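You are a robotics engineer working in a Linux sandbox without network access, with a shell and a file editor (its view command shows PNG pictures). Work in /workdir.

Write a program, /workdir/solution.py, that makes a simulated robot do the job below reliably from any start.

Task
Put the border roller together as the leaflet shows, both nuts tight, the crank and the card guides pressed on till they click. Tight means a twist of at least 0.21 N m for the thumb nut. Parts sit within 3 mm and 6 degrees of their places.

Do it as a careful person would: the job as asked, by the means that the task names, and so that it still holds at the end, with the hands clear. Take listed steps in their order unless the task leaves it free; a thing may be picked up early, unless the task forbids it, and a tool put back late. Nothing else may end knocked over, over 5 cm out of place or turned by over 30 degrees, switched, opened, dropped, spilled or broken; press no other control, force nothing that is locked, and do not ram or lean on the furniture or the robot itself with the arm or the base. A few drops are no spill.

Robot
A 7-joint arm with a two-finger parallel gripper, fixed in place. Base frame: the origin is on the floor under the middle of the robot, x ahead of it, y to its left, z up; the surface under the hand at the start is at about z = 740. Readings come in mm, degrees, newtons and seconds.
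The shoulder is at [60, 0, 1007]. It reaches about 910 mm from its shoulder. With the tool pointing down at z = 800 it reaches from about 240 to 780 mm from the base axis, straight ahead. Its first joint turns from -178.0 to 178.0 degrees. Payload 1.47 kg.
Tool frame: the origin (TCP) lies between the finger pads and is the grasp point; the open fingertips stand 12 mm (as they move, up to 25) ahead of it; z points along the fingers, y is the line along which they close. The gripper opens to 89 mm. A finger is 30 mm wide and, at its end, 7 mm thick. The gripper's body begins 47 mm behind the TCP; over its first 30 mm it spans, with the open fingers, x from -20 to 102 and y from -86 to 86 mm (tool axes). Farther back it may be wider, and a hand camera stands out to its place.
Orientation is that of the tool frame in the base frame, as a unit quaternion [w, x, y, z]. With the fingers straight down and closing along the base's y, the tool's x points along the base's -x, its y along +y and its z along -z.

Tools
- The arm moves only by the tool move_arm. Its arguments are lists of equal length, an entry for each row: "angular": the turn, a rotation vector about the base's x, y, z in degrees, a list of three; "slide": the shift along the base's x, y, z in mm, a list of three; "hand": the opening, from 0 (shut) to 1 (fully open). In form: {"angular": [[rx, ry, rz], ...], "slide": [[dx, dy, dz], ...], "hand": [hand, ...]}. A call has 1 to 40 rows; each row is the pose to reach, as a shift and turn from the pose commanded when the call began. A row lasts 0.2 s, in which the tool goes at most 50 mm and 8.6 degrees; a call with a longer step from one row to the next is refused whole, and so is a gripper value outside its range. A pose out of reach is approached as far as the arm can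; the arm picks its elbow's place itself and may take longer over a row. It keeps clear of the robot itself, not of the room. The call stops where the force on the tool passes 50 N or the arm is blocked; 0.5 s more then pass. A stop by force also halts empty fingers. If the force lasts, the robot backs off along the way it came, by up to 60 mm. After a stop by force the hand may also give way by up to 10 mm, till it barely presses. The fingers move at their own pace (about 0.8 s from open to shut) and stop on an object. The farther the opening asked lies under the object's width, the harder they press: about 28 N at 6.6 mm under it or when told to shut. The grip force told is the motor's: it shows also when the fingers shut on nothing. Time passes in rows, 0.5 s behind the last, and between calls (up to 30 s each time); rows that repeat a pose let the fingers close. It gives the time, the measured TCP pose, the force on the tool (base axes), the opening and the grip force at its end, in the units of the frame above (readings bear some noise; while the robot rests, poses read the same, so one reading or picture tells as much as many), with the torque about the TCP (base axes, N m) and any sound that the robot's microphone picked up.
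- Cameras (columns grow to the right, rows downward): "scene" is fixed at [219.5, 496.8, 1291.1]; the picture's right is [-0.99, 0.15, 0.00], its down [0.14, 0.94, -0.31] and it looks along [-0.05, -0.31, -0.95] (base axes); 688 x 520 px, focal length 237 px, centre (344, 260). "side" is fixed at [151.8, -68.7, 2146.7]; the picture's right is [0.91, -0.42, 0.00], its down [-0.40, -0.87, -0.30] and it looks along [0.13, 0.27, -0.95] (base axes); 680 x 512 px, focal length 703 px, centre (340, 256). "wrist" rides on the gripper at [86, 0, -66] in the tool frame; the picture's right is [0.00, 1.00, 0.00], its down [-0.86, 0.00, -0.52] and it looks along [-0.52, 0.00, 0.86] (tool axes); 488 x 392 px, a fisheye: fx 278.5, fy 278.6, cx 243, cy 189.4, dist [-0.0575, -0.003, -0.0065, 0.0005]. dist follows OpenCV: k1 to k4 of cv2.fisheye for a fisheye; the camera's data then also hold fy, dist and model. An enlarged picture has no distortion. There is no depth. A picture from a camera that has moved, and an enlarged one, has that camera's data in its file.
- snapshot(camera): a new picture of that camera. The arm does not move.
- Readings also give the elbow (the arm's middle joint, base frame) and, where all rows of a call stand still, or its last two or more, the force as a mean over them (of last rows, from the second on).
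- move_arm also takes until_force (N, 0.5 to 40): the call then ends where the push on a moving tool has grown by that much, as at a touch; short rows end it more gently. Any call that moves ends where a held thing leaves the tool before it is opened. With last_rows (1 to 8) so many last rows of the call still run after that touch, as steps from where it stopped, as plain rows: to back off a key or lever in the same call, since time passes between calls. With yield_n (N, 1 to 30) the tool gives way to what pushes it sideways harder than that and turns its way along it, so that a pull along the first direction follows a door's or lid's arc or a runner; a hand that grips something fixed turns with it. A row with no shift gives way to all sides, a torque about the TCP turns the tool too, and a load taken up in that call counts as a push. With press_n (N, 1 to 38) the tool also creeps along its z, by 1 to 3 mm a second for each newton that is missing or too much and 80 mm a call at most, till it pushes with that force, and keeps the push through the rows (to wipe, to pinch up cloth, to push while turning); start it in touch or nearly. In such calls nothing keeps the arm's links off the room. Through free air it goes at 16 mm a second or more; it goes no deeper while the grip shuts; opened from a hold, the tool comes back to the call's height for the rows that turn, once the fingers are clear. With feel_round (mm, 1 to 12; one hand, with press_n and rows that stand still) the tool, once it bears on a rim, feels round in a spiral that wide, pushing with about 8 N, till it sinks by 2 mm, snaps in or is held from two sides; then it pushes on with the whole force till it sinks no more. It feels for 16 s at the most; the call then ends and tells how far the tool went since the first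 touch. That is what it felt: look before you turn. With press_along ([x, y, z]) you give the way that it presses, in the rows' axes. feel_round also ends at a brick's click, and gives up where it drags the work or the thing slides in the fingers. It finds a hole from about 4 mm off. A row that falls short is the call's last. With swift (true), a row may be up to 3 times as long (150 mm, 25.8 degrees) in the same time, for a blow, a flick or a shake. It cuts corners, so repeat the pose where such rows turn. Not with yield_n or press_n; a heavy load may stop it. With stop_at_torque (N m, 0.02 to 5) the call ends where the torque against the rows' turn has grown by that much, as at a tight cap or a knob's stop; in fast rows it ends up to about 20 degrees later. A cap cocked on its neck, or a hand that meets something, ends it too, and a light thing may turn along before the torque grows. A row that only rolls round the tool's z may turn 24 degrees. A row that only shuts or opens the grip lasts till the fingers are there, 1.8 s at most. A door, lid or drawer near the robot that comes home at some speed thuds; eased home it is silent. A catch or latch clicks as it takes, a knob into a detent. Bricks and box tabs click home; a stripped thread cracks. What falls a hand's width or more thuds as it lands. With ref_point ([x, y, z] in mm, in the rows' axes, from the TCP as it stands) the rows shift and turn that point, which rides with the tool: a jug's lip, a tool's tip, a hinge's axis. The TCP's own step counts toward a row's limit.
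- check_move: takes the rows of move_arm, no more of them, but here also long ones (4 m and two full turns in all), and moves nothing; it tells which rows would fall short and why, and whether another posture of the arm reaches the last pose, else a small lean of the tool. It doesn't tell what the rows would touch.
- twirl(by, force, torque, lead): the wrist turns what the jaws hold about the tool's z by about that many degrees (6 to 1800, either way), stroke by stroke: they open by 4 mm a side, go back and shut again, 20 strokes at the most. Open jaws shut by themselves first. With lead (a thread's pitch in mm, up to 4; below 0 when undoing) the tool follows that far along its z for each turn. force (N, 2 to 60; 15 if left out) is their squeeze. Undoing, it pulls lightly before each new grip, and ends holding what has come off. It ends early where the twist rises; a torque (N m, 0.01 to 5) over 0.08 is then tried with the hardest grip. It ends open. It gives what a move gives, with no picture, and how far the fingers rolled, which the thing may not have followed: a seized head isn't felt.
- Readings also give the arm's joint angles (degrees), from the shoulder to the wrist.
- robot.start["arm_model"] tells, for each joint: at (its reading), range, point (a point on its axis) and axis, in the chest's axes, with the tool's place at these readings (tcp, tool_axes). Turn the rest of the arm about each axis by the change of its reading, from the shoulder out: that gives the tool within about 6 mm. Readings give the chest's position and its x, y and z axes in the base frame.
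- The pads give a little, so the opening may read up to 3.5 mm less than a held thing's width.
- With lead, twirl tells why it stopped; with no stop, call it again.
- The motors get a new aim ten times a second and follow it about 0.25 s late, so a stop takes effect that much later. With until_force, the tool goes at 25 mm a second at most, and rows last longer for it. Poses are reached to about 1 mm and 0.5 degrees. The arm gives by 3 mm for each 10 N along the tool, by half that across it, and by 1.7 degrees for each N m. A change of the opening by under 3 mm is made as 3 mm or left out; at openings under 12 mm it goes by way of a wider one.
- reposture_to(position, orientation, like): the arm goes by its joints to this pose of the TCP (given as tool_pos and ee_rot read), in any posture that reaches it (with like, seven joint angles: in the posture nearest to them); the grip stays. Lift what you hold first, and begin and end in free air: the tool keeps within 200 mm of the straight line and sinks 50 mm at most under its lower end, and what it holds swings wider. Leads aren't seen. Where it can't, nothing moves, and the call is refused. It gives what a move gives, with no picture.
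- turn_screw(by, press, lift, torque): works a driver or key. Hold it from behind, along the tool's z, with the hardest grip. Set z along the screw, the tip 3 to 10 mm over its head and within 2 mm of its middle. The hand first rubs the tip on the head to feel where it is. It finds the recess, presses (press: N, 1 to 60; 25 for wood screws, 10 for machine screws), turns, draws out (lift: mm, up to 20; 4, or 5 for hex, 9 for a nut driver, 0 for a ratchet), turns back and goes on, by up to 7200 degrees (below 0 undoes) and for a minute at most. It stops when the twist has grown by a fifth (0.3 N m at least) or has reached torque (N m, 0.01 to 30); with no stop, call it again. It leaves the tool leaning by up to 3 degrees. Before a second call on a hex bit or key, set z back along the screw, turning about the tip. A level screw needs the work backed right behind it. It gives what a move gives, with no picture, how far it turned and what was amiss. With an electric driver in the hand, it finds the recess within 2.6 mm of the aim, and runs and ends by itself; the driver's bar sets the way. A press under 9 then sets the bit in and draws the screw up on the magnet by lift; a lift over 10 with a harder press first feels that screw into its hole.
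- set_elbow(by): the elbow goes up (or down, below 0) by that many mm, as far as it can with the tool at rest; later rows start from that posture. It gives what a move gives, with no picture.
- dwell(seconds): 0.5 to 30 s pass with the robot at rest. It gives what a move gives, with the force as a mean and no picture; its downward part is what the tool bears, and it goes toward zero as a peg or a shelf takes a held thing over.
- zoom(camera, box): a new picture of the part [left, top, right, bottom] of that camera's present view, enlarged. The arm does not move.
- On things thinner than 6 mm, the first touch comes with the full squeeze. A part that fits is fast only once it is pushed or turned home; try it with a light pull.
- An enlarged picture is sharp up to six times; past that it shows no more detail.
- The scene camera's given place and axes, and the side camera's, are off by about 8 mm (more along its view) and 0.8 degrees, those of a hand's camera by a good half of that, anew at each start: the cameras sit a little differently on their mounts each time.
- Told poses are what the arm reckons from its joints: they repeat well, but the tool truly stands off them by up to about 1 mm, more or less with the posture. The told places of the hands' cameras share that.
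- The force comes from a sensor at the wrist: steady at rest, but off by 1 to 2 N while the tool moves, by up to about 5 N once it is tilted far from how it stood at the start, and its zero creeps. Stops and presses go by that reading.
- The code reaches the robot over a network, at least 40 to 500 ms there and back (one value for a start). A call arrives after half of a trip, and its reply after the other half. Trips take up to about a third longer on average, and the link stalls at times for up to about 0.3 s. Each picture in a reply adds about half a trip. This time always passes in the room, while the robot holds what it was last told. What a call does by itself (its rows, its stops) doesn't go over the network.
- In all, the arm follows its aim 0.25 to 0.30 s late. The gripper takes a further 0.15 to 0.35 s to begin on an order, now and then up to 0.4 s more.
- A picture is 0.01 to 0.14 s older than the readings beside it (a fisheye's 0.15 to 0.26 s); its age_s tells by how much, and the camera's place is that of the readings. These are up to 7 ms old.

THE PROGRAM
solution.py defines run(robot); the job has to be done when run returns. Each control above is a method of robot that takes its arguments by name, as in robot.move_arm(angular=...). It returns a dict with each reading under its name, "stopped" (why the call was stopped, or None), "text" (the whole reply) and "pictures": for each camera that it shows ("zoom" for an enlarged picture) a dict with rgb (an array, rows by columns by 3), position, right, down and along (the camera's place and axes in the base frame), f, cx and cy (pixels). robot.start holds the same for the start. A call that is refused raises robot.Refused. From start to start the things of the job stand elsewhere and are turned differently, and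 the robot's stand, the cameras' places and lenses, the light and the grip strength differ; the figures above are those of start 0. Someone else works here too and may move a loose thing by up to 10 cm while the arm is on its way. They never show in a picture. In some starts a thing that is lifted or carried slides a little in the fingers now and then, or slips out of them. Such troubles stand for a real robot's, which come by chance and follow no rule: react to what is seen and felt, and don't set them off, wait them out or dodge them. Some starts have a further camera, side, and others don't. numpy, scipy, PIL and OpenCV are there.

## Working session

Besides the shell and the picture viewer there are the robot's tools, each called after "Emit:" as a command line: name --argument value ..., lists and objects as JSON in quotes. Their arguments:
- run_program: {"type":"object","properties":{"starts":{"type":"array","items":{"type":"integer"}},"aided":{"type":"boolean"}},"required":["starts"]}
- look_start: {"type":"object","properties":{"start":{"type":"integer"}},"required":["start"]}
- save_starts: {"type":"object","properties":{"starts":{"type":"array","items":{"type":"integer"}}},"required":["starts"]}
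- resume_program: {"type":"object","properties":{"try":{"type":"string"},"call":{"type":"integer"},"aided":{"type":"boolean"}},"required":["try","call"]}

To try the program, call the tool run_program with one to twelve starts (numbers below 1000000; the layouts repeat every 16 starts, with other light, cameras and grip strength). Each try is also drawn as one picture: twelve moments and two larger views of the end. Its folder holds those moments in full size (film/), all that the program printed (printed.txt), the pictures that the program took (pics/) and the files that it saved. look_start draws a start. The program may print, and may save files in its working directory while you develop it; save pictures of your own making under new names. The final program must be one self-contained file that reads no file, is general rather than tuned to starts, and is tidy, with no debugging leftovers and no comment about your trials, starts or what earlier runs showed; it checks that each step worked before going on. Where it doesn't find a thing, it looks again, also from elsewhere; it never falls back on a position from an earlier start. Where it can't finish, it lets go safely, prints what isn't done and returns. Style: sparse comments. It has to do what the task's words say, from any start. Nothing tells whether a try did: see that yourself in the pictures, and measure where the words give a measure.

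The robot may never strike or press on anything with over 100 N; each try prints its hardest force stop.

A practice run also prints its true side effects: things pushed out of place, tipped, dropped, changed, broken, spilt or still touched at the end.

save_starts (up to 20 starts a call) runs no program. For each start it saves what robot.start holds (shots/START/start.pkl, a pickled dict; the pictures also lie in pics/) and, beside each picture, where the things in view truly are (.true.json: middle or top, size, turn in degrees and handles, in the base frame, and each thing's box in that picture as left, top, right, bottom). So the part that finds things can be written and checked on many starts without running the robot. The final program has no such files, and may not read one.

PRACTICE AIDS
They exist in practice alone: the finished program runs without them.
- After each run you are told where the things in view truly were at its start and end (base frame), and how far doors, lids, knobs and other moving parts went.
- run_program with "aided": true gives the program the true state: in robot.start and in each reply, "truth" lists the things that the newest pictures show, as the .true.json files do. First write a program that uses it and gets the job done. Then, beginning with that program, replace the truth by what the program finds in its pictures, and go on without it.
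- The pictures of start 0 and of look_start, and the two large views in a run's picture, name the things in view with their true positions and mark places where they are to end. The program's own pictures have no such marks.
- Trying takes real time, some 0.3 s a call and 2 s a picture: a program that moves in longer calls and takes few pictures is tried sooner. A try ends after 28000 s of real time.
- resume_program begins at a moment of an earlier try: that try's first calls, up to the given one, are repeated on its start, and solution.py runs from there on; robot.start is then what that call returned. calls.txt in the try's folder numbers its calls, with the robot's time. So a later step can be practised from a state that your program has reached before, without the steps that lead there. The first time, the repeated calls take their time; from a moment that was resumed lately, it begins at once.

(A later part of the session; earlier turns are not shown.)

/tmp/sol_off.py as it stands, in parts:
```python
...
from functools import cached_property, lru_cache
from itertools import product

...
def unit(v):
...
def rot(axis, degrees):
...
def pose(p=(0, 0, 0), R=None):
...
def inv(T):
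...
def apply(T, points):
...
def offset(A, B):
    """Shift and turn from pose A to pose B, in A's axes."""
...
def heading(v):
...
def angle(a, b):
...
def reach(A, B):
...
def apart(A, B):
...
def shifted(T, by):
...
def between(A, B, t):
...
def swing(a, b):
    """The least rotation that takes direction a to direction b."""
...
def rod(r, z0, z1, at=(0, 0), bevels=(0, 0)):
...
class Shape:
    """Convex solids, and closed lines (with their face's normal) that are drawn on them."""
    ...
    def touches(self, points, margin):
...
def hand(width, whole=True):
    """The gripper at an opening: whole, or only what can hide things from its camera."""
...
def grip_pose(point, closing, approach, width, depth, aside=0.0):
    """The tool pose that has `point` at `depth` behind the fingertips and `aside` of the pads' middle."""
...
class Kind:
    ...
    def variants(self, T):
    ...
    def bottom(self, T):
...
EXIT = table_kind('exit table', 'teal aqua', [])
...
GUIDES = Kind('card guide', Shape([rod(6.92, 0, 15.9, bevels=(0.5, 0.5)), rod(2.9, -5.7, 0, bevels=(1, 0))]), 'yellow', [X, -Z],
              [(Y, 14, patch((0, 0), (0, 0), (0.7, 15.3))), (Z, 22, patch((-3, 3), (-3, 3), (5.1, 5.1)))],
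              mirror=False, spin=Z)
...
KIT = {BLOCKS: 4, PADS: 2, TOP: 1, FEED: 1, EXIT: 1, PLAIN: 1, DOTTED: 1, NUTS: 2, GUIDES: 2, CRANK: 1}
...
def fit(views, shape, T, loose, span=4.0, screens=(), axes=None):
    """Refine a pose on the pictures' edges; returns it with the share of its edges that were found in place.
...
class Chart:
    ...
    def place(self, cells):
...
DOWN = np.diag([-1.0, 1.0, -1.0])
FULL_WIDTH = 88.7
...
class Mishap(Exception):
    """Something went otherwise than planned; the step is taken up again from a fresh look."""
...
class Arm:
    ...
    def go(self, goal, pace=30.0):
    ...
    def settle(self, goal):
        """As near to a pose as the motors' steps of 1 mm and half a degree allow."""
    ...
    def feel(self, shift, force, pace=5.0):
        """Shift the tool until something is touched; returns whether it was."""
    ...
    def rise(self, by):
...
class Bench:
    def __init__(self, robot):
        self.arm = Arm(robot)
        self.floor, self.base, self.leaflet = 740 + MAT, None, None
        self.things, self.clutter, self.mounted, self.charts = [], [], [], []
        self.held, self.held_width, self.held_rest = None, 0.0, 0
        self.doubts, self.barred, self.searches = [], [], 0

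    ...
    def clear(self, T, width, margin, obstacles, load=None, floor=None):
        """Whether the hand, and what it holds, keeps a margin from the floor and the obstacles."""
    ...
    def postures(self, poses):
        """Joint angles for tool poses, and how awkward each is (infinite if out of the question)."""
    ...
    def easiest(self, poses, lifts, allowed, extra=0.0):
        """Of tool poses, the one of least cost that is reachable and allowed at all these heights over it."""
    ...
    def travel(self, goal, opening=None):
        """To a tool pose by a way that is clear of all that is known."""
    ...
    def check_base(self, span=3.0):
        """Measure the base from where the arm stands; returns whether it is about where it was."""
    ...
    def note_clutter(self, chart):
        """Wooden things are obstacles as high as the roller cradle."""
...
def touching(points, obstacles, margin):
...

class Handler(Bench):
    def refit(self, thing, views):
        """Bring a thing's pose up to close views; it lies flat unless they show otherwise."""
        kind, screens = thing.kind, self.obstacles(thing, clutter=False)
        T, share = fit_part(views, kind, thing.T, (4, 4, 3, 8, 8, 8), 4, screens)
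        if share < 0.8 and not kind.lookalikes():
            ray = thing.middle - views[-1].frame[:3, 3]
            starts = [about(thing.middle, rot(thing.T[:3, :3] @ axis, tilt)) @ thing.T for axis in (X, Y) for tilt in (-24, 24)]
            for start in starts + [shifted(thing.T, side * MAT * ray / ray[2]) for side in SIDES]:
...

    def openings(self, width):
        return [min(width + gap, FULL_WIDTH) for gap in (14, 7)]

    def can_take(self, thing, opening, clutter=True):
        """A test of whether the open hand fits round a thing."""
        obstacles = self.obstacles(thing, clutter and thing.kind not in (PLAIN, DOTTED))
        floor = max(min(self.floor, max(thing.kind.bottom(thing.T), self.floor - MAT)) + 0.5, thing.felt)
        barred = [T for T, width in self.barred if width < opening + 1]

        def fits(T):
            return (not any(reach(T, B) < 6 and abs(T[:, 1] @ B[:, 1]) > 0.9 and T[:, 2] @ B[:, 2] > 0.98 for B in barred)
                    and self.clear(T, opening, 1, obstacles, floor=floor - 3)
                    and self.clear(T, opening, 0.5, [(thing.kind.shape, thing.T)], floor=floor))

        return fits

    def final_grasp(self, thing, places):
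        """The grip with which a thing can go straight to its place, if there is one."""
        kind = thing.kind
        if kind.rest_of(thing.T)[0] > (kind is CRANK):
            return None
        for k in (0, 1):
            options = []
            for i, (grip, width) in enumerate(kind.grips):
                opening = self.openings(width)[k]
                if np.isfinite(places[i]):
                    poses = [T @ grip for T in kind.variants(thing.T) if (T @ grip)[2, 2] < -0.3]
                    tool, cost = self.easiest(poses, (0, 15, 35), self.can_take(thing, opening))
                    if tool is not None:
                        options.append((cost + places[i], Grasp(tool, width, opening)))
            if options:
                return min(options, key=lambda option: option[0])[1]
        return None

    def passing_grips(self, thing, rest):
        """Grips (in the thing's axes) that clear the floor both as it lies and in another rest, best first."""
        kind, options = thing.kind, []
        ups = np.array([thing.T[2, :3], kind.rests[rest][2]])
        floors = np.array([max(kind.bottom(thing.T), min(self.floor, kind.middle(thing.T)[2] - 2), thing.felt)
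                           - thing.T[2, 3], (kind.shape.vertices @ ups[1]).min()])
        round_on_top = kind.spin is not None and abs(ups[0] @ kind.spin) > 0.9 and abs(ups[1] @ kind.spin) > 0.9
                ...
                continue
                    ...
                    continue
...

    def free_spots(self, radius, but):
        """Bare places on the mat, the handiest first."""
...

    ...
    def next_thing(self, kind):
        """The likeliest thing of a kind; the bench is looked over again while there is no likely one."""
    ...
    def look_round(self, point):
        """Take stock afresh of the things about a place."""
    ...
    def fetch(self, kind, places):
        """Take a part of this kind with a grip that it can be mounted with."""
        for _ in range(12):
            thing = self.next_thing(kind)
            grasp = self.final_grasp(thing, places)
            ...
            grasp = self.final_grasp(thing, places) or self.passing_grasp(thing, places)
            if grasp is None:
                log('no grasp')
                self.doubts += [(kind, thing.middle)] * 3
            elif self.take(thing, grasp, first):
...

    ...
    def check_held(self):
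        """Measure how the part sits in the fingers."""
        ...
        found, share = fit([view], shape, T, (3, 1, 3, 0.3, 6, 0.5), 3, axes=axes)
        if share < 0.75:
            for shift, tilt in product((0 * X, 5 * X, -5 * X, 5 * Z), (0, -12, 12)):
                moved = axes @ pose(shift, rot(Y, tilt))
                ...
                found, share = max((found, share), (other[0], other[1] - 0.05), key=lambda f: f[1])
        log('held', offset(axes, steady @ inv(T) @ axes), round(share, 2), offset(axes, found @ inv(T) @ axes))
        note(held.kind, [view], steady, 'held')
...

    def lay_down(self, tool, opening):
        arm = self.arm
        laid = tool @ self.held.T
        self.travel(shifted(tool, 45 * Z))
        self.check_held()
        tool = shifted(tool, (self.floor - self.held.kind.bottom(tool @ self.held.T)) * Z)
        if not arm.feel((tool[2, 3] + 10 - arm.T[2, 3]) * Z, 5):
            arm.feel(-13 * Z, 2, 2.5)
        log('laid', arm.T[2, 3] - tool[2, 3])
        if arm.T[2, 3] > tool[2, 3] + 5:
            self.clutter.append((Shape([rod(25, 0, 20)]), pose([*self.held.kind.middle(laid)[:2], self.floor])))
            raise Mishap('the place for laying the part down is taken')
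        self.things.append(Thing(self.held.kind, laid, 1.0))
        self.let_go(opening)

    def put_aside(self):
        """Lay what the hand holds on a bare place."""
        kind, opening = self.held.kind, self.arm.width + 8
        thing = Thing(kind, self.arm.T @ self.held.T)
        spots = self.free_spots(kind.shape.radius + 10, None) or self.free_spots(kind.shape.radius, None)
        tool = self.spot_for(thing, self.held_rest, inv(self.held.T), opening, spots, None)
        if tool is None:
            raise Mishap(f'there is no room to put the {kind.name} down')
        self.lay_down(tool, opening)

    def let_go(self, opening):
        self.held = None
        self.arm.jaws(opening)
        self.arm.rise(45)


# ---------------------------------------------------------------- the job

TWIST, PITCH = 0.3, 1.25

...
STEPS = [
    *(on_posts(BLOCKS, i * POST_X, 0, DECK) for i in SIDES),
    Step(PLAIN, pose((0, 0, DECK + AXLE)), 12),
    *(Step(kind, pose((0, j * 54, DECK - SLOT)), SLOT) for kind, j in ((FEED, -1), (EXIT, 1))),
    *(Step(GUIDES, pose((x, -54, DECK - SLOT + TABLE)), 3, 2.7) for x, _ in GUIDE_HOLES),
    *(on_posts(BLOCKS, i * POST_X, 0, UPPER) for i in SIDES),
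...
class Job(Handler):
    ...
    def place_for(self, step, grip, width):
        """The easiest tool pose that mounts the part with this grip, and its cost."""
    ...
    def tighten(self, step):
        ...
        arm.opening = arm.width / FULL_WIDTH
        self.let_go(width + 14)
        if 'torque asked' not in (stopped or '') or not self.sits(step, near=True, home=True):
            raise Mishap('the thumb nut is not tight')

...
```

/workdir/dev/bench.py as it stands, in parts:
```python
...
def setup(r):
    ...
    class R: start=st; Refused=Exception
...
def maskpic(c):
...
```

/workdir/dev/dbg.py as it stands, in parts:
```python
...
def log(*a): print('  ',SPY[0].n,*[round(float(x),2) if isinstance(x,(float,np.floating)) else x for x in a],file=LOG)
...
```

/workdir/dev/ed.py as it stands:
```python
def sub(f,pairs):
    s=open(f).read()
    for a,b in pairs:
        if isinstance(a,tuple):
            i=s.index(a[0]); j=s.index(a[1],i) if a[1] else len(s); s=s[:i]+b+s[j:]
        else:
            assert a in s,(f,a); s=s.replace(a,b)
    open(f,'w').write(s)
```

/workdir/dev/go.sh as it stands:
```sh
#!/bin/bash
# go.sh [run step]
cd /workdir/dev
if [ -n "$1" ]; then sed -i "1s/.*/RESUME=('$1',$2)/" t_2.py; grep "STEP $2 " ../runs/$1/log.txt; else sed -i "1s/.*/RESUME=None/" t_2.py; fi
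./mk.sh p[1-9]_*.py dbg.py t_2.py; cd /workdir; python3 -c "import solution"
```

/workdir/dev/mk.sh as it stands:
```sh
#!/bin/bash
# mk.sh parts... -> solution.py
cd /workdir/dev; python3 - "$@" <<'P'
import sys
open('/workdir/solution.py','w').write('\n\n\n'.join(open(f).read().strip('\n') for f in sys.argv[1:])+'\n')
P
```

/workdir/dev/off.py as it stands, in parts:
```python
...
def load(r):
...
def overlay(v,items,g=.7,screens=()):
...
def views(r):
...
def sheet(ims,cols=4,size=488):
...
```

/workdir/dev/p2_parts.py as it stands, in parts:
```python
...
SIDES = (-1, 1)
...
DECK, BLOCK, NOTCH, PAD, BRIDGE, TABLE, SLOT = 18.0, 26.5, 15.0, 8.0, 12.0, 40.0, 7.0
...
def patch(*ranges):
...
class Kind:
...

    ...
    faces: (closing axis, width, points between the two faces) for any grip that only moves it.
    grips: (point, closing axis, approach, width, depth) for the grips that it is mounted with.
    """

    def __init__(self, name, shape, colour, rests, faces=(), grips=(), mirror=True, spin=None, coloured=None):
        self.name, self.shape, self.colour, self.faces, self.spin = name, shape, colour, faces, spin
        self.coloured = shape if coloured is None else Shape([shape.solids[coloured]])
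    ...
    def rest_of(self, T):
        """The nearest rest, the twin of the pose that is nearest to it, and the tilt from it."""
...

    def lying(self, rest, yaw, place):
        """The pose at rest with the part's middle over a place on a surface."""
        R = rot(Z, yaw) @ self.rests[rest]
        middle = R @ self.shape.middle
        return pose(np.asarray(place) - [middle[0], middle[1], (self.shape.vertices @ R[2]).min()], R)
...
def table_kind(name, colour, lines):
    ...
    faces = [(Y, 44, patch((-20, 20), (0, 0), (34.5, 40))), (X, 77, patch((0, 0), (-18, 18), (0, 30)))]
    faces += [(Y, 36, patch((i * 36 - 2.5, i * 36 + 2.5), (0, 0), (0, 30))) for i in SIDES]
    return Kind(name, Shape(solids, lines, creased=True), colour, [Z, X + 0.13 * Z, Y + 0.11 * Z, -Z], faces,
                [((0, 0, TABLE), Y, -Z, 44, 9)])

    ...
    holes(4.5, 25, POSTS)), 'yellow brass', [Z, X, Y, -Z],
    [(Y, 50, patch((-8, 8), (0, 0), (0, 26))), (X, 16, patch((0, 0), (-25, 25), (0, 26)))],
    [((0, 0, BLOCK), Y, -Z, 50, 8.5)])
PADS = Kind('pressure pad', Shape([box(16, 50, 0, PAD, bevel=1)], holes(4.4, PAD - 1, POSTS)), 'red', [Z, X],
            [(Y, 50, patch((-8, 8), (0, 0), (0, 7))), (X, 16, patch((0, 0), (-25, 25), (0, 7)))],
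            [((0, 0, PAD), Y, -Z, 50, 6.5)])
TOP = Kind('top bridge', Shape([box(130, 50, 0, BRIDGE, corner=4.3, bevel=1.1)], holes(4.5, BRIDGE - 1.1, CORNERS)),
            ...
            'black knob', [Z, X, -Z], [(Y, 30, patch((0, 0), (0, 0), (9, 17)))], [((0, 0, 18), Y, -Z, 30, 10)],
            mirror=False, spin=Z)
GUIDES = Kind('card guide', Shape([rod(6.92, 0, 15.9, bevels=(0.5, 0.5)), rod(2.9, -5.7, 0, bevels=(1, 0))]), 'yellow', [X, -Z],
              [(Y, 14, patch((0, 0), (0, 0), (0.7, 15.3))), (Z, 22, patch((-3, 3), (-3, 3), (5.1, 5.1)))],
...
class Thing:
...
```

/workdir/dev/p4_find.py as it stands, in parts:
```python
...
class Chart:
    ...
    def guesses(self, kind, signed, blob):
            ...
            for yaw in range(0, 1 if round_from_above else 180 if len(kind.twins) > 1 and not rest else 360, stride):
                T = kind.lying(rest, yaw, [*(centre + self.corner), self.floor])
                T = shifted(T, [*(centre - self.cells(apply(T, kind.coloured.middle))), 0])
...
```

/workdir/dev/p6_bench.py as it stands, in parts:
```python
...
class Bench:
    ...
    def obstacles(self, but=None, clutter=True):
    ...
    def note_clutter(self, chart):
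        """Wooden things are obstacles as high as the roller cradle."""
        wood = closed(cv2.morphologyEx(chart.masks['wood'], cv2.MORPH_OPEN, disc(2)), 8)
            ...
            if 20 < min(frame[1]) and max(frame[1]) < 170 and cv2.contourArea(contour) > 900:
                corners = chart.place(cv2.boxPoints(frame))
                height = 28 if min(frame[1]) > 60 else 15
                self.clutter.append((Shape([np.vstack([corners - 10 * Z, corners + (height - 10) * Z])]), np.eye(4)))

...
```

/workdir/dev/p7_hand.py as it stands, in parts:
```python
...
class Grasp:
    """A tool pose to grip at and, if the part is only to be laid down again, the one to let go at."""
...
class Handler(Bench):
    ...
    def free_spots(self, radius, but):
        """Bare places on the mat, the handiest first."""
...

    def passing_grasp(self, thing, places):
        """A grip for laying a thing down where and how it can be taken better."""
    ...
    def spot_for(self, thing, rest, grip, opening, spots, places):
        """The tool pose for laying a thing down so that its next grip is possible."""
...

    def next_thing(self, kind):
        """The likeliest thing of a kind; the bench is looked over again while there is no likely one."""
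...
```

View /workdir/start0/pics/000_side.png

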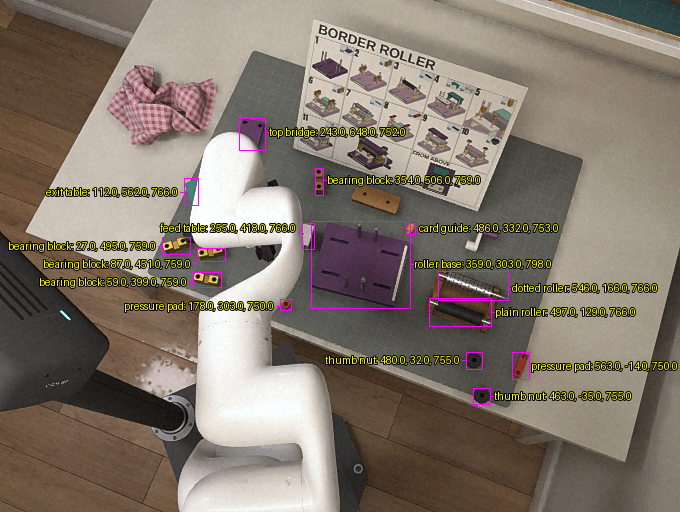

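```bash
cd /workdir/dev && cat > /tmp/h.py <<'E'
import sys; sys.path.insert(0,'/workdir/dev')
from off import *
r='021_start15'
V,_=views(r); N=pickle.load(open(f'/workdir/runs/{r}/notes.pkl','rb'))
ims=[]
for name,ns,T,tag in N:
    if tag=='held' and ns[0] in (230,240,262):
        v=V[ns[0]]; shape=EXIT.shape; t=time.time()
        tool=v.tool; fits=[]
        for dx,dz,tilt in product((0,-8,8),(0,8),(0,-15,15,-30,30,-45,45)):
            M=tool@pose((dx,0,dz),rot(Y,tilt))@inv(tool)
            ax=pose(apply(M@T,shape.middle),tool[:3,:3])
            f=fit([v],shape,M@T,(5,1,5,.3,8,.5),5,axes=ax); fits.append(f)
        fits.sort(key=lambda f:-f[1])
        print(ns,time.time()-t,[(round(s,2),offset(tool,F@inv(T)@tool).round(0)[[0,2,4]]) for F,s in fits[:4]])
        ims+=[overlay(v,[(shape,T)]),overlay(v,[(shape,fits[0][0])])]
sheet(ims,2,420)
E
rm -f /tmp/m.png; OMP_NUM_THREADS=1 python3 /tmp/h.py
```

```text
[230] 0.7164509296417236 [(0.75, array([ -4.,  11., -19.])), (0.61, array([ -3.,  14., -23.])), (0.58, array([ -5.,   8., -16.])), (0.52, array([ -9.,  11., -36.]))]
[240] 0.7110133171081543 [(0.84, array([ -4.,  11., -20.])), (0.73, array([ -4.,  11., -19.])), (0.6, array([-7., -6., 38.])), (0.57, array([ -5.,   7., -15.]))]
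[262] 0.704740047454834 [(0.79, array([ -4.,  12., -20.])), (0.74, array([ -5.,  11., -19.])), (0.5, array([-9., -3., 38.])), (0.49, array([ -6.,   9., -16.]))]
```

View /tmp/m.png

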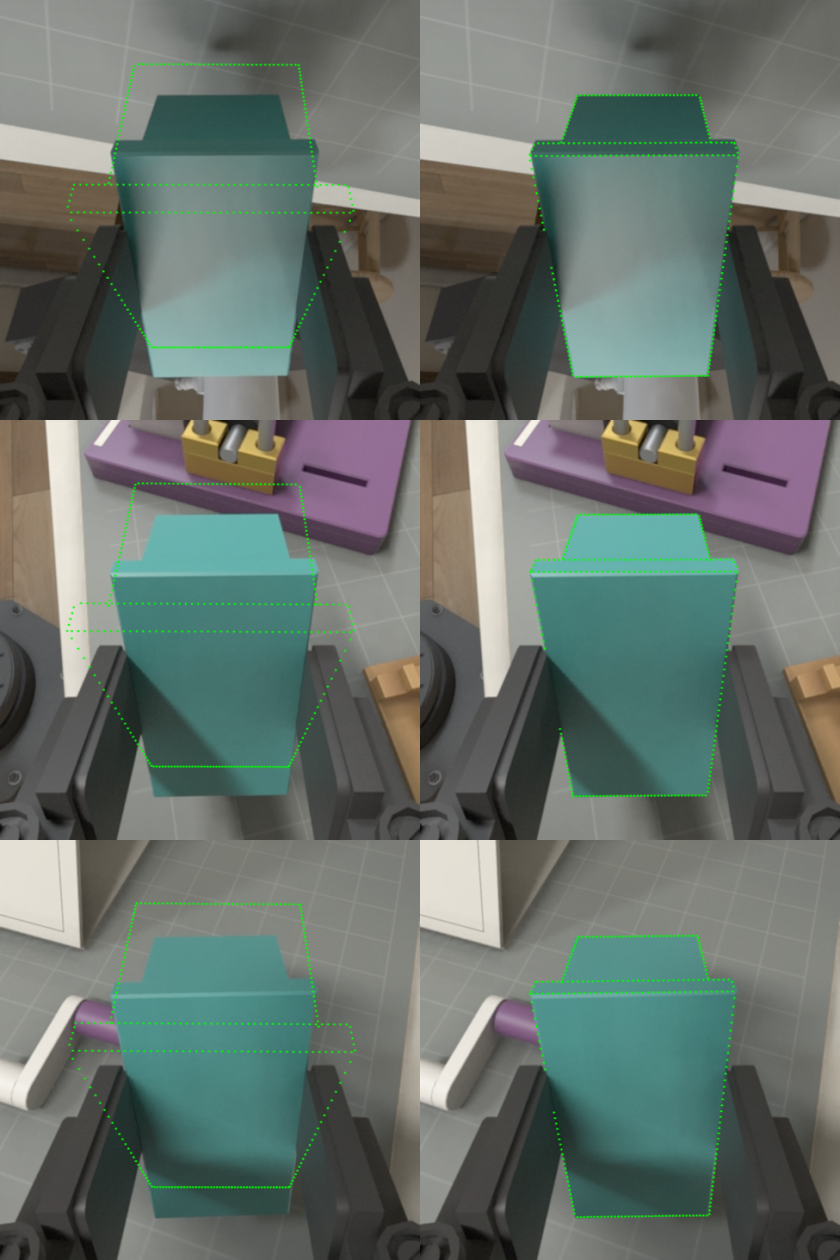

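```bash
cd /workdir/dev && cat > /tmp/e.py <<'E'
import sys; sys.path.insert(0,'/workdir/dev')
from ed import sub
sub('p2_parts.py',[
("""    [(Y, 50, patch((-8, 8), (0, 0), (0, 26))), (X, 16, patch((0, 0), (-25, 25), (0, 26)))],
""","""    [(Y, 50, patch((-8, 8), (0, 0), (0, 26))), (X, 16, patch((0, 0), (-25, 25), (0, 26)))]
    + [(Z, 26, patch((-8, 8), (j * 16 - 9, j * 16 + 9), (13, 13))) for j in SIDES],
"""),
("""    def lying(self""","""    def better_rests(self, rest):
        \"\"\"The rests, a quarter turn from this one, that are nearer to the first.\"\"\"
        quarters = [round(angle(R[2], self.rests[0][2]) / 90) for R in self.rests]
        return [i for i, n in enumerate(quarters) if n == quarters[rest] - 1]

    def lying(self"""),
])
sub('p6_bench.py',[
("""                corners = chart.place(cv2.boxPoints(frame))
                height = 28 if min(frame[1]) > 60 else 15
""","""                corners = chart.place(cv2.approxPolyDP(cv2.convexHull(contour), 1, True)[:, 0])
                height = 28 if min(frame[1]) > 60 else 13
"""),
("Wooden things are obstacles as high as the roller cradle.","Wooden things, the roller cradle among them, are obstacles."),
])
sub('p7_hand.py',[
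(("    def passing_grasp(self","    def next_thing"),'''    def passing_grasp(self, thing, places, clutter=True):
        """A grip for laying a thing down where and how it can be taken better."""
        kind = thing.kind
        now, T, _ = kind.rest_of(thing.T)
        spots = self.free_spots(kind.shape.radius + 10, thing) or self.free_spots(kind.shape.radius, thing)
        for rest, k in product(kind.better_rests(now) + [now], (0, 1)):
            for twin in kind.twins[:1 + (rest not in (0, now))]:
                turned = Thing(kind, T @ twin)
                turned.felt = thing.felt
                for grip, opening in islice(self.usable_grips(turned, rest, k, thing, clutter), 4):
                    to = self.spot_for(thing, rest, grip.T, opening, spots, places)
                    if to is not None:
                        return Grasp(turned.T @ grip.T, grip.width, opening, to)
        return None

'''),
])
E
echo
```

```text
(no output)
```

```bash
cd /workdir/dev && cp -r /workdir/dev /tmp/dev_bak_021 && cat > /tmp/e.py <<'E'
import sys; sys.path.insert(0,'/workdir/dev')
from ed import sub
sub('p1_geom.py',[("from itertools import product","from itertools import islice, product")])
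sub('p2_parts.py',[
("""    [(Y, 50, patch((-8, 8), (0, 0), (0, 26))), (X, 16, patch((0, 0), (-25, 25), (0, 26)))],
""","""    [(Y, 50, patch((-8, 8), (0, 0), (0, 26))), (X, 16, patch((0, 0), (-25, 25), (0, 26))),
     (Z, 26, patch((-8, 8), (-25, 25), (13, 13)))],
"""),
("""    def lying(self""",'''    def better_rests(self, rest):
        """The rests, a quarter turn from this one, that are nearer to the first."""
        quarters = [round(angle(R[2], self.rests[0][2]) / 90) for R in self.rests]
        return [i for i, n in enumerate(quarters) if n == quarters[rest] - 1]

    @lru_cache(None)
    def passing_grips(self, up, floor, rest):
        """Grips that clear the floor both as the part lies and in a rest, best first: (cost, grip, width).

        `up` is the direction that points up now, in the part's axes, and `floor` the floor's place along it.
        """
        ups, options = np.array([up, self.rests[rest][2]]), []
        floors = np.array([floor, (self.shape.vertices @ ups[1]).min()])
        for rank, (closing, width, points) in enumerate(self.faces):
            if abs(ups[0] @ closing) > 0.45 or abs(ups[1] @ closing) > 0.2:
                continue
            down = -unit(ups[0] - closing * (ups[0] @ closing))
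            for side, lean, zone in product(SIDES, range(-65, 66, 5), (range(-6, 7, 2), (-14, -12), (12, 14))):
                approach = rot(closing, lean) @ down
                R = np.column_stack([np.cross(side * closing, approach), side * closing, approach])
                tilts = np.degrees(np.arctan2(ups @ R[:, 0], -ups @ approach))
                if tilts.min() < -33 or tilts.max() > 66:
                    continue
                depth, aside = np.array(list(product(range(-2, 13), zone))).T
                tips = points.mean(0) + depth[:, None] * approach - aside[:, None] * R[:, 0]
                local = (points - tips[:, None]) @ R
                worth = np.mean((np.abs(local[..., 0]) < 14.5) & (local[..., 2] < -0.5), axis=1) - np.abs(aside) / 200
                worth *= (tips @ ups.T - 15 * np.abs(ups @ R[:, 0]) - floors).min(1) > 1.2
                k = len(worth) - 1 - worth[::-1].argmax()
                grip = grip_pose(points.mean(0), side * closing, approach, width, depth[k], aside[k])
                if worth[k] > 0.2 and not self.shape.touches(apply(grip, hand(width + 2).skin), 0):
                    cost = np.abs(tilts).sum() / 25 + max(0, -tilts.min() - 20) / 8 + 3 * max(0, 0.7 - worth[k])
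                    options.append((cost + abs(aside[k]) / 20 + 2 * rank * (self is GUIDES), grip, width))
        return sorted(options, key=lambda option: option[0])

    def lying(self'''),
])
sub('p6_bench.py',[
("""                corners = chart.place(cv2.boxPoints(frame))
                height = 28 if min(frame[1]) > 60 else 15
""","""                corners = chart.place(cv2.approxPolyDP(cv2.convexHull(contour), 1, True)[:, 0])
                height = 28 if min(frame[1]) > 60 else 13
"""),
("Wooden things are obstacles as high as the roller cradle.","Wooden things, the roller cradle among them, are obstacles."),
("self.doubts, self.barred, self.searches = [], [], 0","self.doubts, self.barred, self.searches, self.balked = [], [], 0, False"),
])
sub('p7_hand.py',[
(("    def passing_grips(self","    def free_spots"),'''    def usable_grips(self, thing, rest, tight=False, clutter=True):
        """The grips, best first, that can take a thing for laying it down in a rest: (its pose, grip, width)."""
        kind = thing.kind
        T = kind.rest_of(thing.T)[1]
        floor = max(kind.bottom(T), min(self.floor, thing.middle[2] - 2), thing.felt) - T[2, 3]
        grips = kind.passing_grips(tuple(T[2, :3].round(2)), round(floor, 1), rest)
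        options = list(product(kind.variants(T) if abs(T[2, 2]) > 0.95 else [T], grips))
        if options:
            cost = self.postures([P @ grip for P, (_, grip, _) in options])[1] + [grip[0] for _, grip in options]
            for i in np.argsort(cost)[:np.isfinite(cost).sum()]:
                P, (_, grip, width) = options[i]
                fits = self.can_take(thing, opening_for(width, tight), clutter)
                if fits(P @ grip) and self.easiest([P @ grip], (15, 35), fits)[0] is not None:
                    yield P, grip, width

'''),
(("    def openings(self","    def can_take"),''),
("class Handler(Bench):",'''def opening_for(width, tight):
    return min(width + (7 if tight else 14), FULL_WIDTH)


class Handler(Bench):'''),
("        for k in (0, 1):\n            options = []","        for tight in (False, True):\n            options = []"),
("opening = self.openings(width)[k]\n                if np.isfinite(places","opening = opening_for(width, tight)\n                if np.isfinite(places"),
(("    def passing_grasp(self","    def next_thing"),'''    def passing_grasp(self, thing, places, clutter=True):
        """A grip for laying a thing down where and how it can be taken better."""
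        kind, now = thing.kind, thing.kind.rest_of(thing.T)[0]
        spots = self.free_spots(kind.shape.radius + 10, thing) or self.free_spots(kind.shape.radius, thing)
        for rest, tight in product(kind.better_rests(now) + [now], (False, True)):
            for T, grip, width in islice(self.usable_grips(thing, rest, tight, clutter), 6):
                to = self.spot_for(thing, rest, grip, opening_for(width, tight), spots, places)
                if to is not None:
                    return Grasp(T @ grip, width, opening_for(width, tight), to)
        return None

    def spot_for(self, thing, rest, grip, opening, spots, places):
        """The tool pose for laying a thing down so that, given `places`, its next grip is possible."""
        kind, obstacles, was = thing.kind, self.obstacles(thing), (thing.T, thing.felt)
        laid = [kind.lying(rest, yaw, spot) for spot in spots[:14] for yaw in range(0, 360, 30)]
        if not laid:
            return None
        cost = self.postures([T @ grip for T in laid])[1] + np.arange(len(laid)) // 12 * 0.15
        if kind is GUIDES and not rest:
            cost += self.postures([T @ kind.grips[0][0] for T in laid])[1]
        try:
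            for i in np.argsort(cost)[:min(40, np.isfinite(cost).sum())]:
                thing.T, thing.felt = laid[i], -np.inf
                if all(self.clear(shifted(laid[i] @ grip, lift * Z), opening, 4, obstacles, floor=self.floor - 3)
                       for lift in (0, 30)) and (not places or self.final_grasp(thing, places) or any(
                           next(self.usable_grips(thing, better), None) for better in kind.better_rests(rest))):
                    return laid[i] @ grip
        finally:
            thing.T, thing.felt = was
        return None

    def way_out(self, thing):
        """How the shut fingers can push a thing that is hemmed in toward more room: (tool pose, shift)."""
        obstacles, skin = self.obstacles(thing), apply(thing.T, thing.kind.shape.skin)
        around = np.vstack([apply(T, shape.skin) for shape, T in obstacles])
        around, floor, pushes = around[around[:, 2] < self.floor + 45], max(self.floor + 2, thing.felt), []
        for yaw, far in product(range(0, 360, 10), (30, 45, 60)):
            shift = rot(Z, yaw) @ X * far
            x, y, _ = apply(inv(self.leaflet), thing.middle + shift)
            if abs(x) < 330 and -360 < y < 0 and not any(touching(skin + shift * i / 8, obstacles, -1) for i in range(1, 9)):
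                room = np.linalg.norm((around - thing.middle - shift)[:, :2], axis=1).min()
                pushes.append((min(room, thing.kind.shape.radius + 25) - far / 20, shift))
        for _, shift in sorted(pushes, key=lambda push: -push[0])[:30]:
            way, poses, leans = unit(shift), [], list(product((0, -20, 20), range(0, 360, 90)))
            for lean, roll in leans:
                T = pose(thing.middle, rot(way, lean) @ rot(Z, heading(way) + roll) @ DOWN)
                tips = apply(T, hand(0).skin)
                tips = tips[tips[:, 2] < tips[:, 2].min() + 20]
                middle = tips[tips[:, 2] < tips[:, 2].min() + 8].mean(0)
                poses.append(shifted(T, (thing.middle - middle) * [1, 1, 0] + Z * (floor - tips[:, 2].min())
                                     + way * ((skin @ way).min() - 3 - ((tips - middle + thing.middle) @ way).max())))
            tool, _ = self.easiest(
                poses, (0, 15, 35), lambda T: not self.is_barred(T, 0) and self.clear(T, 0, 0.5, obstacles) and all(
                    self.clear(shifted(T, shift * i / 5), 0, 0.5, obstacles) for i in range(1, 6)),
                [abs(lean) / 10 for lean, _ in leans])
            if tool is not None:
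                return tool, shift
        return None

    def nudge(self, thing):
        """Push a thing that lies on the bench out into the open; returns whether there was a way to."""
        arm, push = self.arm, thing.kind.bottom(thing.T) < self.floor + 3 and self.way_out(thing)
        if not push:
            return False
        tool, shift = push
        self.travel(shifted(tool, 35 * Z), 0)
        arm.settle(shifted(tool, 35 * Z))
        if arm.feel(-35 * Z, 4) and arm.T[2, 3] > tool[2, 3] + 3:
            self.barred.append((tool, 0))
        else:
            arm.feel(shift, 8)
        log('nudge', shift, offset(tool, arm.T))
        arm.rise(60)
        self.look_round(thing.middle + shift)
        return True

'''),
(("        barred = [T for T, width in self.barred","    def final_grasp"),'''
        def fits(T):
            return (not self.is_barred(T, opening) and self.clear(T, opening, 1, obstacles, floor=floor - 3)
                    and self.clear(T, opening, 0.5, [(thing.kind.shape, thing.T)], floor=floor))

        return fits

    def is_barred(self, T, opening):
        """Whether the hand has met something unknown on its way to about this pose."""
        return any(width < opening + 1 and reach(T, B) < 6 and abs(T[:, 1] @ B[:, 1]) > 0.9 and T[:, 2] @ B[:, 2] > 0.98
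                   for B, width in self.barred)

'''),
("        for _ in range(12):\n            thing = self.next_thing(kind)","        nudges = 0\n        for _ in range(14):\n            thing = self.next_thing(kind)"),
("""            if grasp is None:
                log('no grasp')
""","""            if grasp is None and nudges < 3 and self.nudge(thing):
                nudges += 1
                self.doubts.pop()
                continue
            grasp = grasp or self.passing_grasp(thing, places, clutter=False)
            if grasp is None:
                log('no grasp')
"""),
(("        if share < 0.75:\n            for shift, tilt","        log('held'"),'''        for tilt, shift in product((0, -15, 15, -30, 30, -45, 45), (0 * X, 7 * X, -7 * X, 7 * Z, 7 * (Z - X), 7 * (Z + X))):
            if share > (0.75 if abs(tilt) < 20 else 0.6):
                break
            moved = arm.T @ pose(shift, rot(Y, tilt)) @ held.T
            for span in (5, 2):
                moved, other = fit([view], shape, moved, (5, 1, 5, 0.3, 8, 0.5), span,
                                   axes=pose(apply(moved, shape.middle), arm.T[:3, :3]))
            found, share = max((found, share), (moved, other - 0.05 - abs(tilt) / 500), key=lambda f: f[1])
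'''),
(("    def lay_down(self","    def let_go"),'''    def lay_down(self, tool, opening):
        """Set the held part on the mat; if it has turned in the fingers, as level as the hand's room allows."""
        arm, kind, obstacles = self.arm, self.held.kind, self.obstacles()
        laid = tool @ self.held.T
        self.travel(shifted(tool, 45 * Z))
        self.check_held()
        poses = [between(tool, laid @ inv(self.held.T), t) for t in (1, 0.7, 0.4, 0)]
        poses = [shifted(T, (self.floor - kind.bottom(T @ self.held.T)) * Z) for T in poses]
        tool, _ = self.easiest(poses, (0, 45), lambda T: self.clear(T, opening, 1, obstacles, floor=self.floor), [0, 9, 18, 27])
        tool = poses[-1] if tool is None else tool
        if max(apart(arm.T, shifted(tool, 45 * Z))) > 2:
            arm.go(shifted(tool, 45 * Z))
        if not arm.feel((tool[2, 3] + 10 - arm.T[2, 3]) * Z, 5):
            arm.feel(-13 * Z, 2, 2.5)
        log('laid', arm.T[2, 3] - tool[2, 3])
        self.balked = arm.T[2, 3] > tool[2, 3] + 7 and not self.balked
        if self.balked:
            self.clutter.append((Shape([rod(25, 0, 20)]), pose([*kind.middle(laid)[:2], self.floor])))
            raise Mishap('the place for laying the part down is taken')
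        self.things.append(Thing(kind, laid, 1.0))
        self.let_go(opening)

    def put_aside(self):
        """Lay what the hand holds on a bare place, if possible the way it lay before."""
        kind, opening = self.held.kind, self.arm.width + 8
        thing = Thing(kind, self.arm.T @ self.held.T)
        spots = self.free_spots(kind.shape.radius + 10, None) or self.free_spots(kind.shape.radius, None)
        for rest in sorted(range(len(kind.rests)), key=lambda rest: rest != self.held_rest):
            tool = self.spot_for(thing, rest, inv(self.held.T), opening, spots, None)
            if tool is not None:
                return self.lay_down(tool, opening)
        raise Mishap(f'there is no room to put the {kind.name} down')

'''),
])
sub('p8_job.py',[
("TWIST, PITCH = 0.3, 1.25","TWIST, PITCH = 0.28, 1.25"),
("        self.let_go(width + 14)\n","        self.let_go(width + 14)\n        self.check_base()\n"),
])
E
python3 /tmp/e.py && ./go.sh && cat > plan.py <<'E'
import sys; sys.path.insert(0,'/workdir/dev')
from bench import *
import sol_off
sol_off.log=lambda *a:None
def job(r):
    b,st=setup(r); s=pickle.load(open(f'/workdir/runs/{r}/state0.pkl','rb')); K={k.name:k for k in KIT}
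    for n,T,m,sure in s['things']: t=Thing(K[n],T,m); t.sure=sure; b.things.append(t)
    for c in b.charts: b.note_clutter(c)
    return b
def chain(b,th,places):
    out=''
    for _ in range(7):
        if b.final_grasp(th,places): return out+'F'
        g=b.passing_grasp(th,places)
        if g is None:
            p=b.way_out(th)
            if p is None or out.count('n')>=3: return out+'X'
            th.T=shifted(th.T,p[1]); out+='n'; continue
        th.T=g.to@inv(g.tool)@th.T; out+=str(th.kind.rest_of(th.T)[0])
    return out+'L'
def one(a):
    r,seed=a; cv2.setNumThreads(1)
    b=job(r); rng=np.random.default_rng(seed); out=r+': '
    for kind in KIT:
        step=next(s for s in STEPS if s.kind is kind)
        places=[b.place_for(step,*g)[1] for g in kind.grips]
        for rest in range(len(kind.rests)):
            while True:
                T=kind.lying(rest,rng.uniform(0,360),apply(b.leaflet,[rng.uniform(-340,340),rng.uniform(-380,-10),0]))
                if not touching(apply(T,kind.shape.skin),b.obstacles(),1): break
            th=Thing(kind,T,1); b.things.append(th); t=time.time()
            p=th.middle; c=chain(b,th,places); b.things.remove(th); t=time.time()-t
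            out+=f' {kind.name[:3]}{rest}:{c}'+(f'({t:.0f}s)' if t>6 else '')+(f'@{p[:2].round()}r{np.linalg.norm(p[:2]-[60,0]):.0f}' if c[-1]!='F' else '')
    return out
if __name__=='__main__':
    with Pool(2) as p:
        for o in p.imap(one,[(r,i) for i,r in enumerate(sys.argv[1:])]): print(o,flush=True)
E
OMP_NUM_THREADS=1 timeout 550 python3 plan.py 021_start{12,14,15,1,7,9} 019_start{6,8,10,11}
```

```text
021_start12:  bea0:F bea1:10F bea2:20F bea3:10F pre0:0F pre1:nnnX(17s)@[373. 262.]r408 top0:nF fee0:F fee1:0F fee2:nnnX(19s)@[227. 253.]r303 fee3:310F exi0:F exi1:0F exi2:nX(7s)@[827.  91.]r772 exi3:10F pla0:F dot0:F thu0:F thu1:0F thu2:210F car0:0F car1:nnnX(25s)@[547. -51.]r490 cra0:F cra1:F
021_start14:  bea0:F bea1:10F bea2:20F bea3:20F pre0:0F pre1:nnnX(22s)@[433. 475.]r604 top0:F fee0:F fee1:nnnX(24s)@[101. 593.]r594 fee2:nnnX(7s)@[ 90. 557.]r558 fee3:nnnX(9s)@[298. 328.]r406 exi0:F exi1:nnnX(26s)@[413. 438.]r563 exi2:nnnX(7s)@[207. 326.]r358 exi3:nnnX(9s)@[ 83. 490.]r491 pla0:F dot0:F thu0:F thu1:nn10F thu2:210F car0:0F(7s) car1:nnnX(25s)@[566. 249.]r563 cra0:F cra1:F
021_start15:  bea0:0F bea1:10F bea2:0F bea3:n310F pre0:F pre1:nnnX@[779. 202.]r747 top0:F fee0:F fee1:0F fee2:nnnX(22s)@[559. 104.]r510 fee3:3333333L@[447. 673.]r776 exi0:F exi1:0F exi2:nX@[504. 657.]r793 exi3:10F pla0:F dot0:F thu0:F thu1:0F thu2:10F car0:F car1:nnnX(25s)@[543. 600.]r770 cra0:0F cra1:1F
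021_start1:  bea0:F bea1:0F bea2:20F bea3:20F pre0:F pre1:X(7s)@[417. 273.]r449 top0:F fee0:F fee1:0F fee2:nnnX(13s)@[568. 270.]r575 fee3:10F exi0:F exi1:0F exi2:nnnX(16s)@[471. 247.]r479 exi3:3333333L@[207. 245.]r285 pla0:F dot0:F thu0:F thu1:0F thu2:210F car0:0F car1:nnnX(20s)@[175. 494.]r508 cra0:F cra1:X@[223. 321.]r360
021_start7:  bea0:F bea1:10F bea2:0F bea3:10F pre0:0F pre1:nnnX(22s)@[478. 444.]r610 top0:F fee0:F fee1:0F fee2:nnnX(16s)@[474. 341.]r537 fee3:10F exi0:F exi1:0F exi2:nnnX(14s)@[356. 473.]r558 exi3:10F pla0:F dot0:F thu0:F thu1:0F thu2:10F car0:0F car1:nnnX(23s)@[520. -27.]r460 cra0:0F cra1:1F
021_start9:  bea0:F bea1:10F bea2:20F bea3:10F pre0:F pre1:nnnX(14s)@[529.  55.]r472 top0:F fee0:0F fee1:0F fee2:nnnX(22s)@[520. -12.]r460 fee3:3333333L(11s)@[303. 553.]r604 exi0:F exi1:10F exi2:nnnX(20s)@[120. 480.]r484 exi3:3333333L(10s)@[574. 263.]r577 pla0:F dot0:F thu0:F thu1:0F thu2:10F car0:0F car1:nX(19s)@[610. 379.]r668 cra0:F cra1:F
019_start6:  bea0:F bea1:0F bea2:0F bea3:320F pre0:0F pre1:nnnX(20s)@[564.  65.]r508 top0:F fee0:F fee1:0F fee2:nnnX(9s)@[ 529. -350.]r585 fee3:310F exi0:F exi1:0F exi2:nX@[286.  82.]r240 exi3:3310F pla0:F dot0:nF thu0:F thu1:0F thu2:10F car0:0F car1:nnnX(23s)@[ 561. -209.]r542 cra0:0F cra1:F
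019_start8:  bea0:0F bea1:10F bea2:0F bea3:10F pre0:F pre1:nnnX(19s)@[586. 195.]r561 top0:F fee0:F fee1:0F fee2:nnnX(12s)@[262. 326.]r383 fee3:310F exi0:F exi1:0F exi2:nnnX(11s)@[447. 528.]r655 exi3:10F pla0:F dot0:0F thu0:F thu1:0F thu2:X@[213. 399.]r428 car0:0F car1:nnnX(20s)@[481. 117.]r436 cra0:F cra1:F
019_start10:  bea0:F bea1:10F bea2:0F bea3:20F pre0:F pre1:nnnX(18s)@[225. 404.]r436 top0:nF fee0:F fee1:0F fee2:nnnX(10s)@[337. 289.]r400 fee3:3333333L@[213. 542.]r563 exi0:F exi1:0F exi2:nnnX(10s)@[226. 411.]r444 exi3:3333333L@[471. 235.]r474 pla0:X@[275. 577.]r616 dot0:F thu0:F thu1:0F thu2:210F car0:0F car1:nnnX(22s)@[653. 295.]r662 cra0:F cra1:F
019_start11:  bea0:F bea1:10F bea2:20F bea3:20F pre0:0F pre1:nnnX@[809. 191.]r773 top0:nF fee0:F fee1:10F fee2:nnnX(12s)@[125. 448.]r453 fee3:310F exi0:F exi1:0F exi2:nnnX@[384. 595.]r677 exi3:310F pla0:0F dot0:nF thu0:F thu1:0F thu2:10F car0:0F(9s) car1:nnnX(21s)@[717. 278.]r713 cra0:nF cra1:nnF
```

```bash
cd /workdir/dev && python3 - <<'E'
import pickle,collections
t=pickle.load(open('truth.pkl','rb'))
d=collections.defaultdict(list)
for s in sorted(t):
    for x in t[s]: d[x['name']].append((round(x['centre'][2]),s))
for n,v in d.items():
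    z=collections.defaultdict(list)
    for a,s in v: z[a].append(s)
    print(n,{a:(s if len(s)<7 else len(s)) for a,s in z.items()})
E
cat > /tmp/e.py <<'E'
import sys; sys.path.insert(0,'/workdir/dev')
from ed import sub
sub('p2_parts.py',[
(("    def better_rests(self","        for rank, (closing"),'''    def better_rests(self, rest):
        """The rests, a quarter turn from this one, that come before it."""
        return [i for i in range(rest) if angle(self.rests[i][2], self.rests[rest][2]) < 120]

    def release(self, now, rest):
        """How the part is held when it is let go on its way from one rest to another."""
        return self.rests[rest] @ rot(unit(np.cross(self.rests[now][2], self.rests[rest][2])), self.topple)

    @lru_cache(None)
    def passing_grips(self, up, floor, then):
        """Grips that clear the floor both as the part lies and as it is laid down: (cost, grip, width).

        `up` and `then` point up at these two times, in the part's axes; `floor` is the floor's place along `up`.
        """
        ups, options = np.array([up, then]), []
        floors = np.array([floor, (self.shape.vertices @ ups[1]).min()])
'''),
("        return sorted(options, key=lambda option: option[0])\n\n    def lying","        return options\n\n    def lying"),
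(("    def lying(self","        middle = R @"),'''    def lying(self, R, place):
        """The pose, turned by R, with the part's middle over a place on a surface."""
'''),
("""grips that it is mounted with.
""","""grips that it is mounted with.
    topple: how far short of a better rest it may be let go, as it then tips over by itself.
"""),
("mirror=True, spin=None, coloured=None):","mirror=True, spin=None, coloured=None, topple=0):"),
("self.faces, self.spin = name, shape, colour, faces, spin","self.faces, self.spin, self.topple = name, shape, colour, faces, spin, topple"),
("[((0, 0, PAD), Y, -Z, 50, 6.5)])","[((0, 0, PAD), Y, -Z, 50, 6.5)], topple=40)"),
("              mirror=False, spin=Z)\nGUIDES.grips","              mirror=False, spin=Z, topple=30)\nGUIDES.grips"),
("""(0, 0), (0, 30))) for i in SIDES]
""","""(0, 0), (0, 30))) for i in SIDES]
    faces += [(Z, 40, patch((i * 36 - 2.5, i * 36 + 2.5), (-18, 18), (20, 20))) for i in SIDES]
"""),
])
sub('p4_find.py',[("kind.lying(rest, yaw, [*(centre + self.corner), self.floor])","kind.lying(rot(Z, yaw) @ R, [*(centre + self.corner), self.floor])")])
sub('p7_hand.py',[
("        T = kind.rest_of(thing.T)[1]\n","        now, T, _ = kind.rest_of(thing.T)\n"),
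("round(floor, 1), rest)","round(floor, 1), tuple(kind.release(now, rest)[2]))"),
("self.spot_for(thing, rest, grip, opening_for(width, tight), spots, places)","self.spot_for(thing, now, rest, grip, opening_for(width, tight), spots, places)"),
("def spot_for(self, thing, rest,","def spot_for(self, thing, now, rest,"),
("        laid = [kind.lying(rest, yaw, spot) for spot in spots[:14] for yaw in range(0, 360, 30)]\n","""        laid, let_go = ([kind.lying(rot(Z, yaw) @ R, spot) for spot in spots[:14] for yaw in range(0, 360, 30)]
                        for R in (kind.rests[rest], kind.release(now, rest)))
"""),
("self.postures([T @ grip for T in laid])[1] + np","self.postures([T @ grip for T in let_go])[1] + np"),
("shifted(laid[i] @ grip, lift * Z)","shifted(let_go[i] @ grip, lift * Z)"),
("return laid[i] @ grip","return let_go[i] @ grip"),
("self.spot_for(thing, rest, inv(self.held.T)","self.spot_for(thing, rest, rest, inv(self.held.T)"),
])
sub('plan.py',[("kind.lying(rest,rng.uniform(0,360),","kind.lying(rot(Z,rng.uniform(0,360))@kind.rests[rest],"),
("th.T=g.to@inv(g.tool)@th.T; out+=str(th.kind.rest_of(th.T)[0])","""th.T=g.to@inv(g.tool)@th.T; k=th.kind
        if k.topple and len(out.replace('n',''))==0: r,T=0,(th.T if k is GUIDES else k.rest_of(th.T)[1]); th.T=k.lying(swing(T[:3,:3]@k.rests[0][2],Z)@T[:3,:3],[*th.middle[:2],b.floor])
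        out+=str(th.kind.rest_of(th.T)[0])"""),
("b.obstacles(),1)","b.obstacles(),6)")])
E
python3 /tmp/e.py && ./go.sh && OMP_NUM_THREADS=1 timeout 550 python3 plan.py 021_start{12,14,15,1,7,9} 019_start{6,8,10,11}
```

```text
roller base {798: 16}
bearing block {759: 61, 758: [2, 13, 15]}
pressure pad {750: 31, 747: [10]}
plain roller {766: 16}
dotted roller {766: 16}
feed table {766: 16}
exit table {766: 9, 763: [1, 3, 5, 7, 9, 14], 760: [15]}
top bridge {752: 16}
card guide {753: 32}
thumb nut {755: 31, 749: [1]}
021_start12:  bea0:F bea1:10F bea2:10F bea3:10F pre0:0F pre1:n0F top0:F fee0:F fee1:0F fee2:10F fee3:210F exi0:0F exi1:0F exi2:10F exi3:10F pla0:F dot0:F thu0:F thu1:10F thu2:10F car0:0F car1:00F cra0:F cra1:F
021_start14:  bea0:F bea1:10F bea2:0F bea3:10F pre0:F pre1:n0F top0:F fee0:F fee1:nnnX(25s)@[101. 593.]r594 fee2:1111111L(26s)@[ 90. 557.]r558 fee3:nnnX(8s)@[298. 328.]r406 exi0:F exi1:nnnX(23s)@[413. 438.]r563 exi2:1111111L(12s)@[207. 326.]r358 exi3:nnnX(8s)@[ 83. 490.]r491 pla0:F dot0:F thu0:F thu1:0F thu2:10F car0:0F(9s) car1:00F(15s) cra0:F cra1:F
021_start15:  bea0:0F bea1:10F bea2:10F bea3:10F pre0:F pre1:nnX@[828. 207.]r795 top0:F fee0:F fee1:0F fee2:10F fee3:3210F exi0:F exi1:0F exi2:210F exi3:10F pla0:F dot0:F thu0:F thu1:0F thu2:10F car0:F car1:00F cra0:0F cra1:F
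021_start1:  bea0:F bea1:0F bea2:10F bea3:20F pre0:0F pre1:0F top0:F fee0:F fee1:0F fee2:210F fee3:10F exi0:F exi1:0F exi2:10F exi3:10F pla0:F dot0:F thu0:F thu1:0F thu2:10F car0:0F car1:0F cra0:F cra1:1F
021_start7:  bea0:F bea1:10F bea2:0F bea3:10F pre0:0F pre1:0F top0:F fee0:F fee1:0F fee2:10F fee3:10F exi0:0F exi1:0F exi2:10F exi3:10F pla0:F dot0:F thu0:F thu1:10F thu2:10F car0:F car1:0F cra0:F cra1:1F
021_start9:  bea0:F bea1:10F bea2:10F bea3:10F pre0:F pre1:0F top0:F fee0:F fee1:10F fee2:210F fee3:3210F exi0:F exi1:0F exi2:210F exi3:10F pla0:F dot0:F thu0:F thu1:0F thu2:10F car0:0F car1:00F cra0:F cra1:F
019_start6:  bea0:F bea1:0F bea2:10F bea3:20F pre0:F pre1:0F top0:F fee0:F fee1:0F fee2:210F fee3:10F exi0:F exi1:0F exi2:210F exi3:210F pla0:F dot0:F thu0:F thu1:10F thu2:210F car0:0F car1:00F(14s) cra0:F cra1:F
019_start8:  bea0:F bea1:10F bea2:10F bea3:10F pre0:F pre1:0F top0:F fee0:F fee1:0F fee2:10F fee3:210F exi0:F exi1:0F exi2:210F exi3:310F pla0:F dot0:0F thu0:F thu1:0F thu2:210F car0:0F car1:00F cra0:F cra1:F
019_start10:  bea0:F bea1:10F bea2:0F bea3:20F pre0:F pre1:0F top0:F fee0:F fee1:0F fee2:10F fee3:10F exi0:F exi1:0F exi2:210F exi3:3210F pla0:F dot0:F thu0:F thu1:0F thu2:10F car0:0F car1:0F cra0:0F cra1:1F
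019_start11:  bea0:F bea1:10F bea2:10F bea3:320F pre0:F pre1:0F top0:F fee0:F fee1:0F fee2:10F fee3:10F exi0:F exi1:0F exi2:10F exi3:3210F pla0:F dot0:F thu0:F thu1:X@[565. -49.]r508 thu2:10F car0:0F(10s) car1:00F(15s) cra0:F cra1:F
```

```bash
cd /workdir/dev && cat > /tmp/h.py <<'E'
import sys; sys.path.insert(0,'/workdir/dev')
from plan import *
for r in '021_start12 021_start14 021_start15 021_start1 021_start7 021_start9 019_start6 019_start8 019_start10 019_start11'.split():
    b=job(r); print(r,[len(b.free_spots(x,None)) for x in (62,52,42,30,20)])
b=job('021_start14'); ims=[]
for c in b.charts: ims+=[(255*(c.rgb[...,::-1]/255)**.7).astype(np.uint8),maskpic(c)]
sheet(ims,4,380)
E
rm -f /tmp/m.png; OMP_NUM_THREADS=1 python3 /tmp/h.py
```

```text
021_start12 [0, 9, 13, 27, 35]
021_start14 [1, 6, 13, 27, 31]
021_start15 [0, 7, 13, 26, 35]
021_start1 [2, 6, 15, 26, 35]
021_start7 [2, 5, 11, 26, 41]
021_start9 [6, 11, 14, 29, 35]
019_start6 [2, 3, 8, 19, 34]
019_start8 [2, 6, 10, 23, 31]
019_start10 [1, 6, 14, 24, 32]
019_start11 [1, 4, 8, 19, 31]
```

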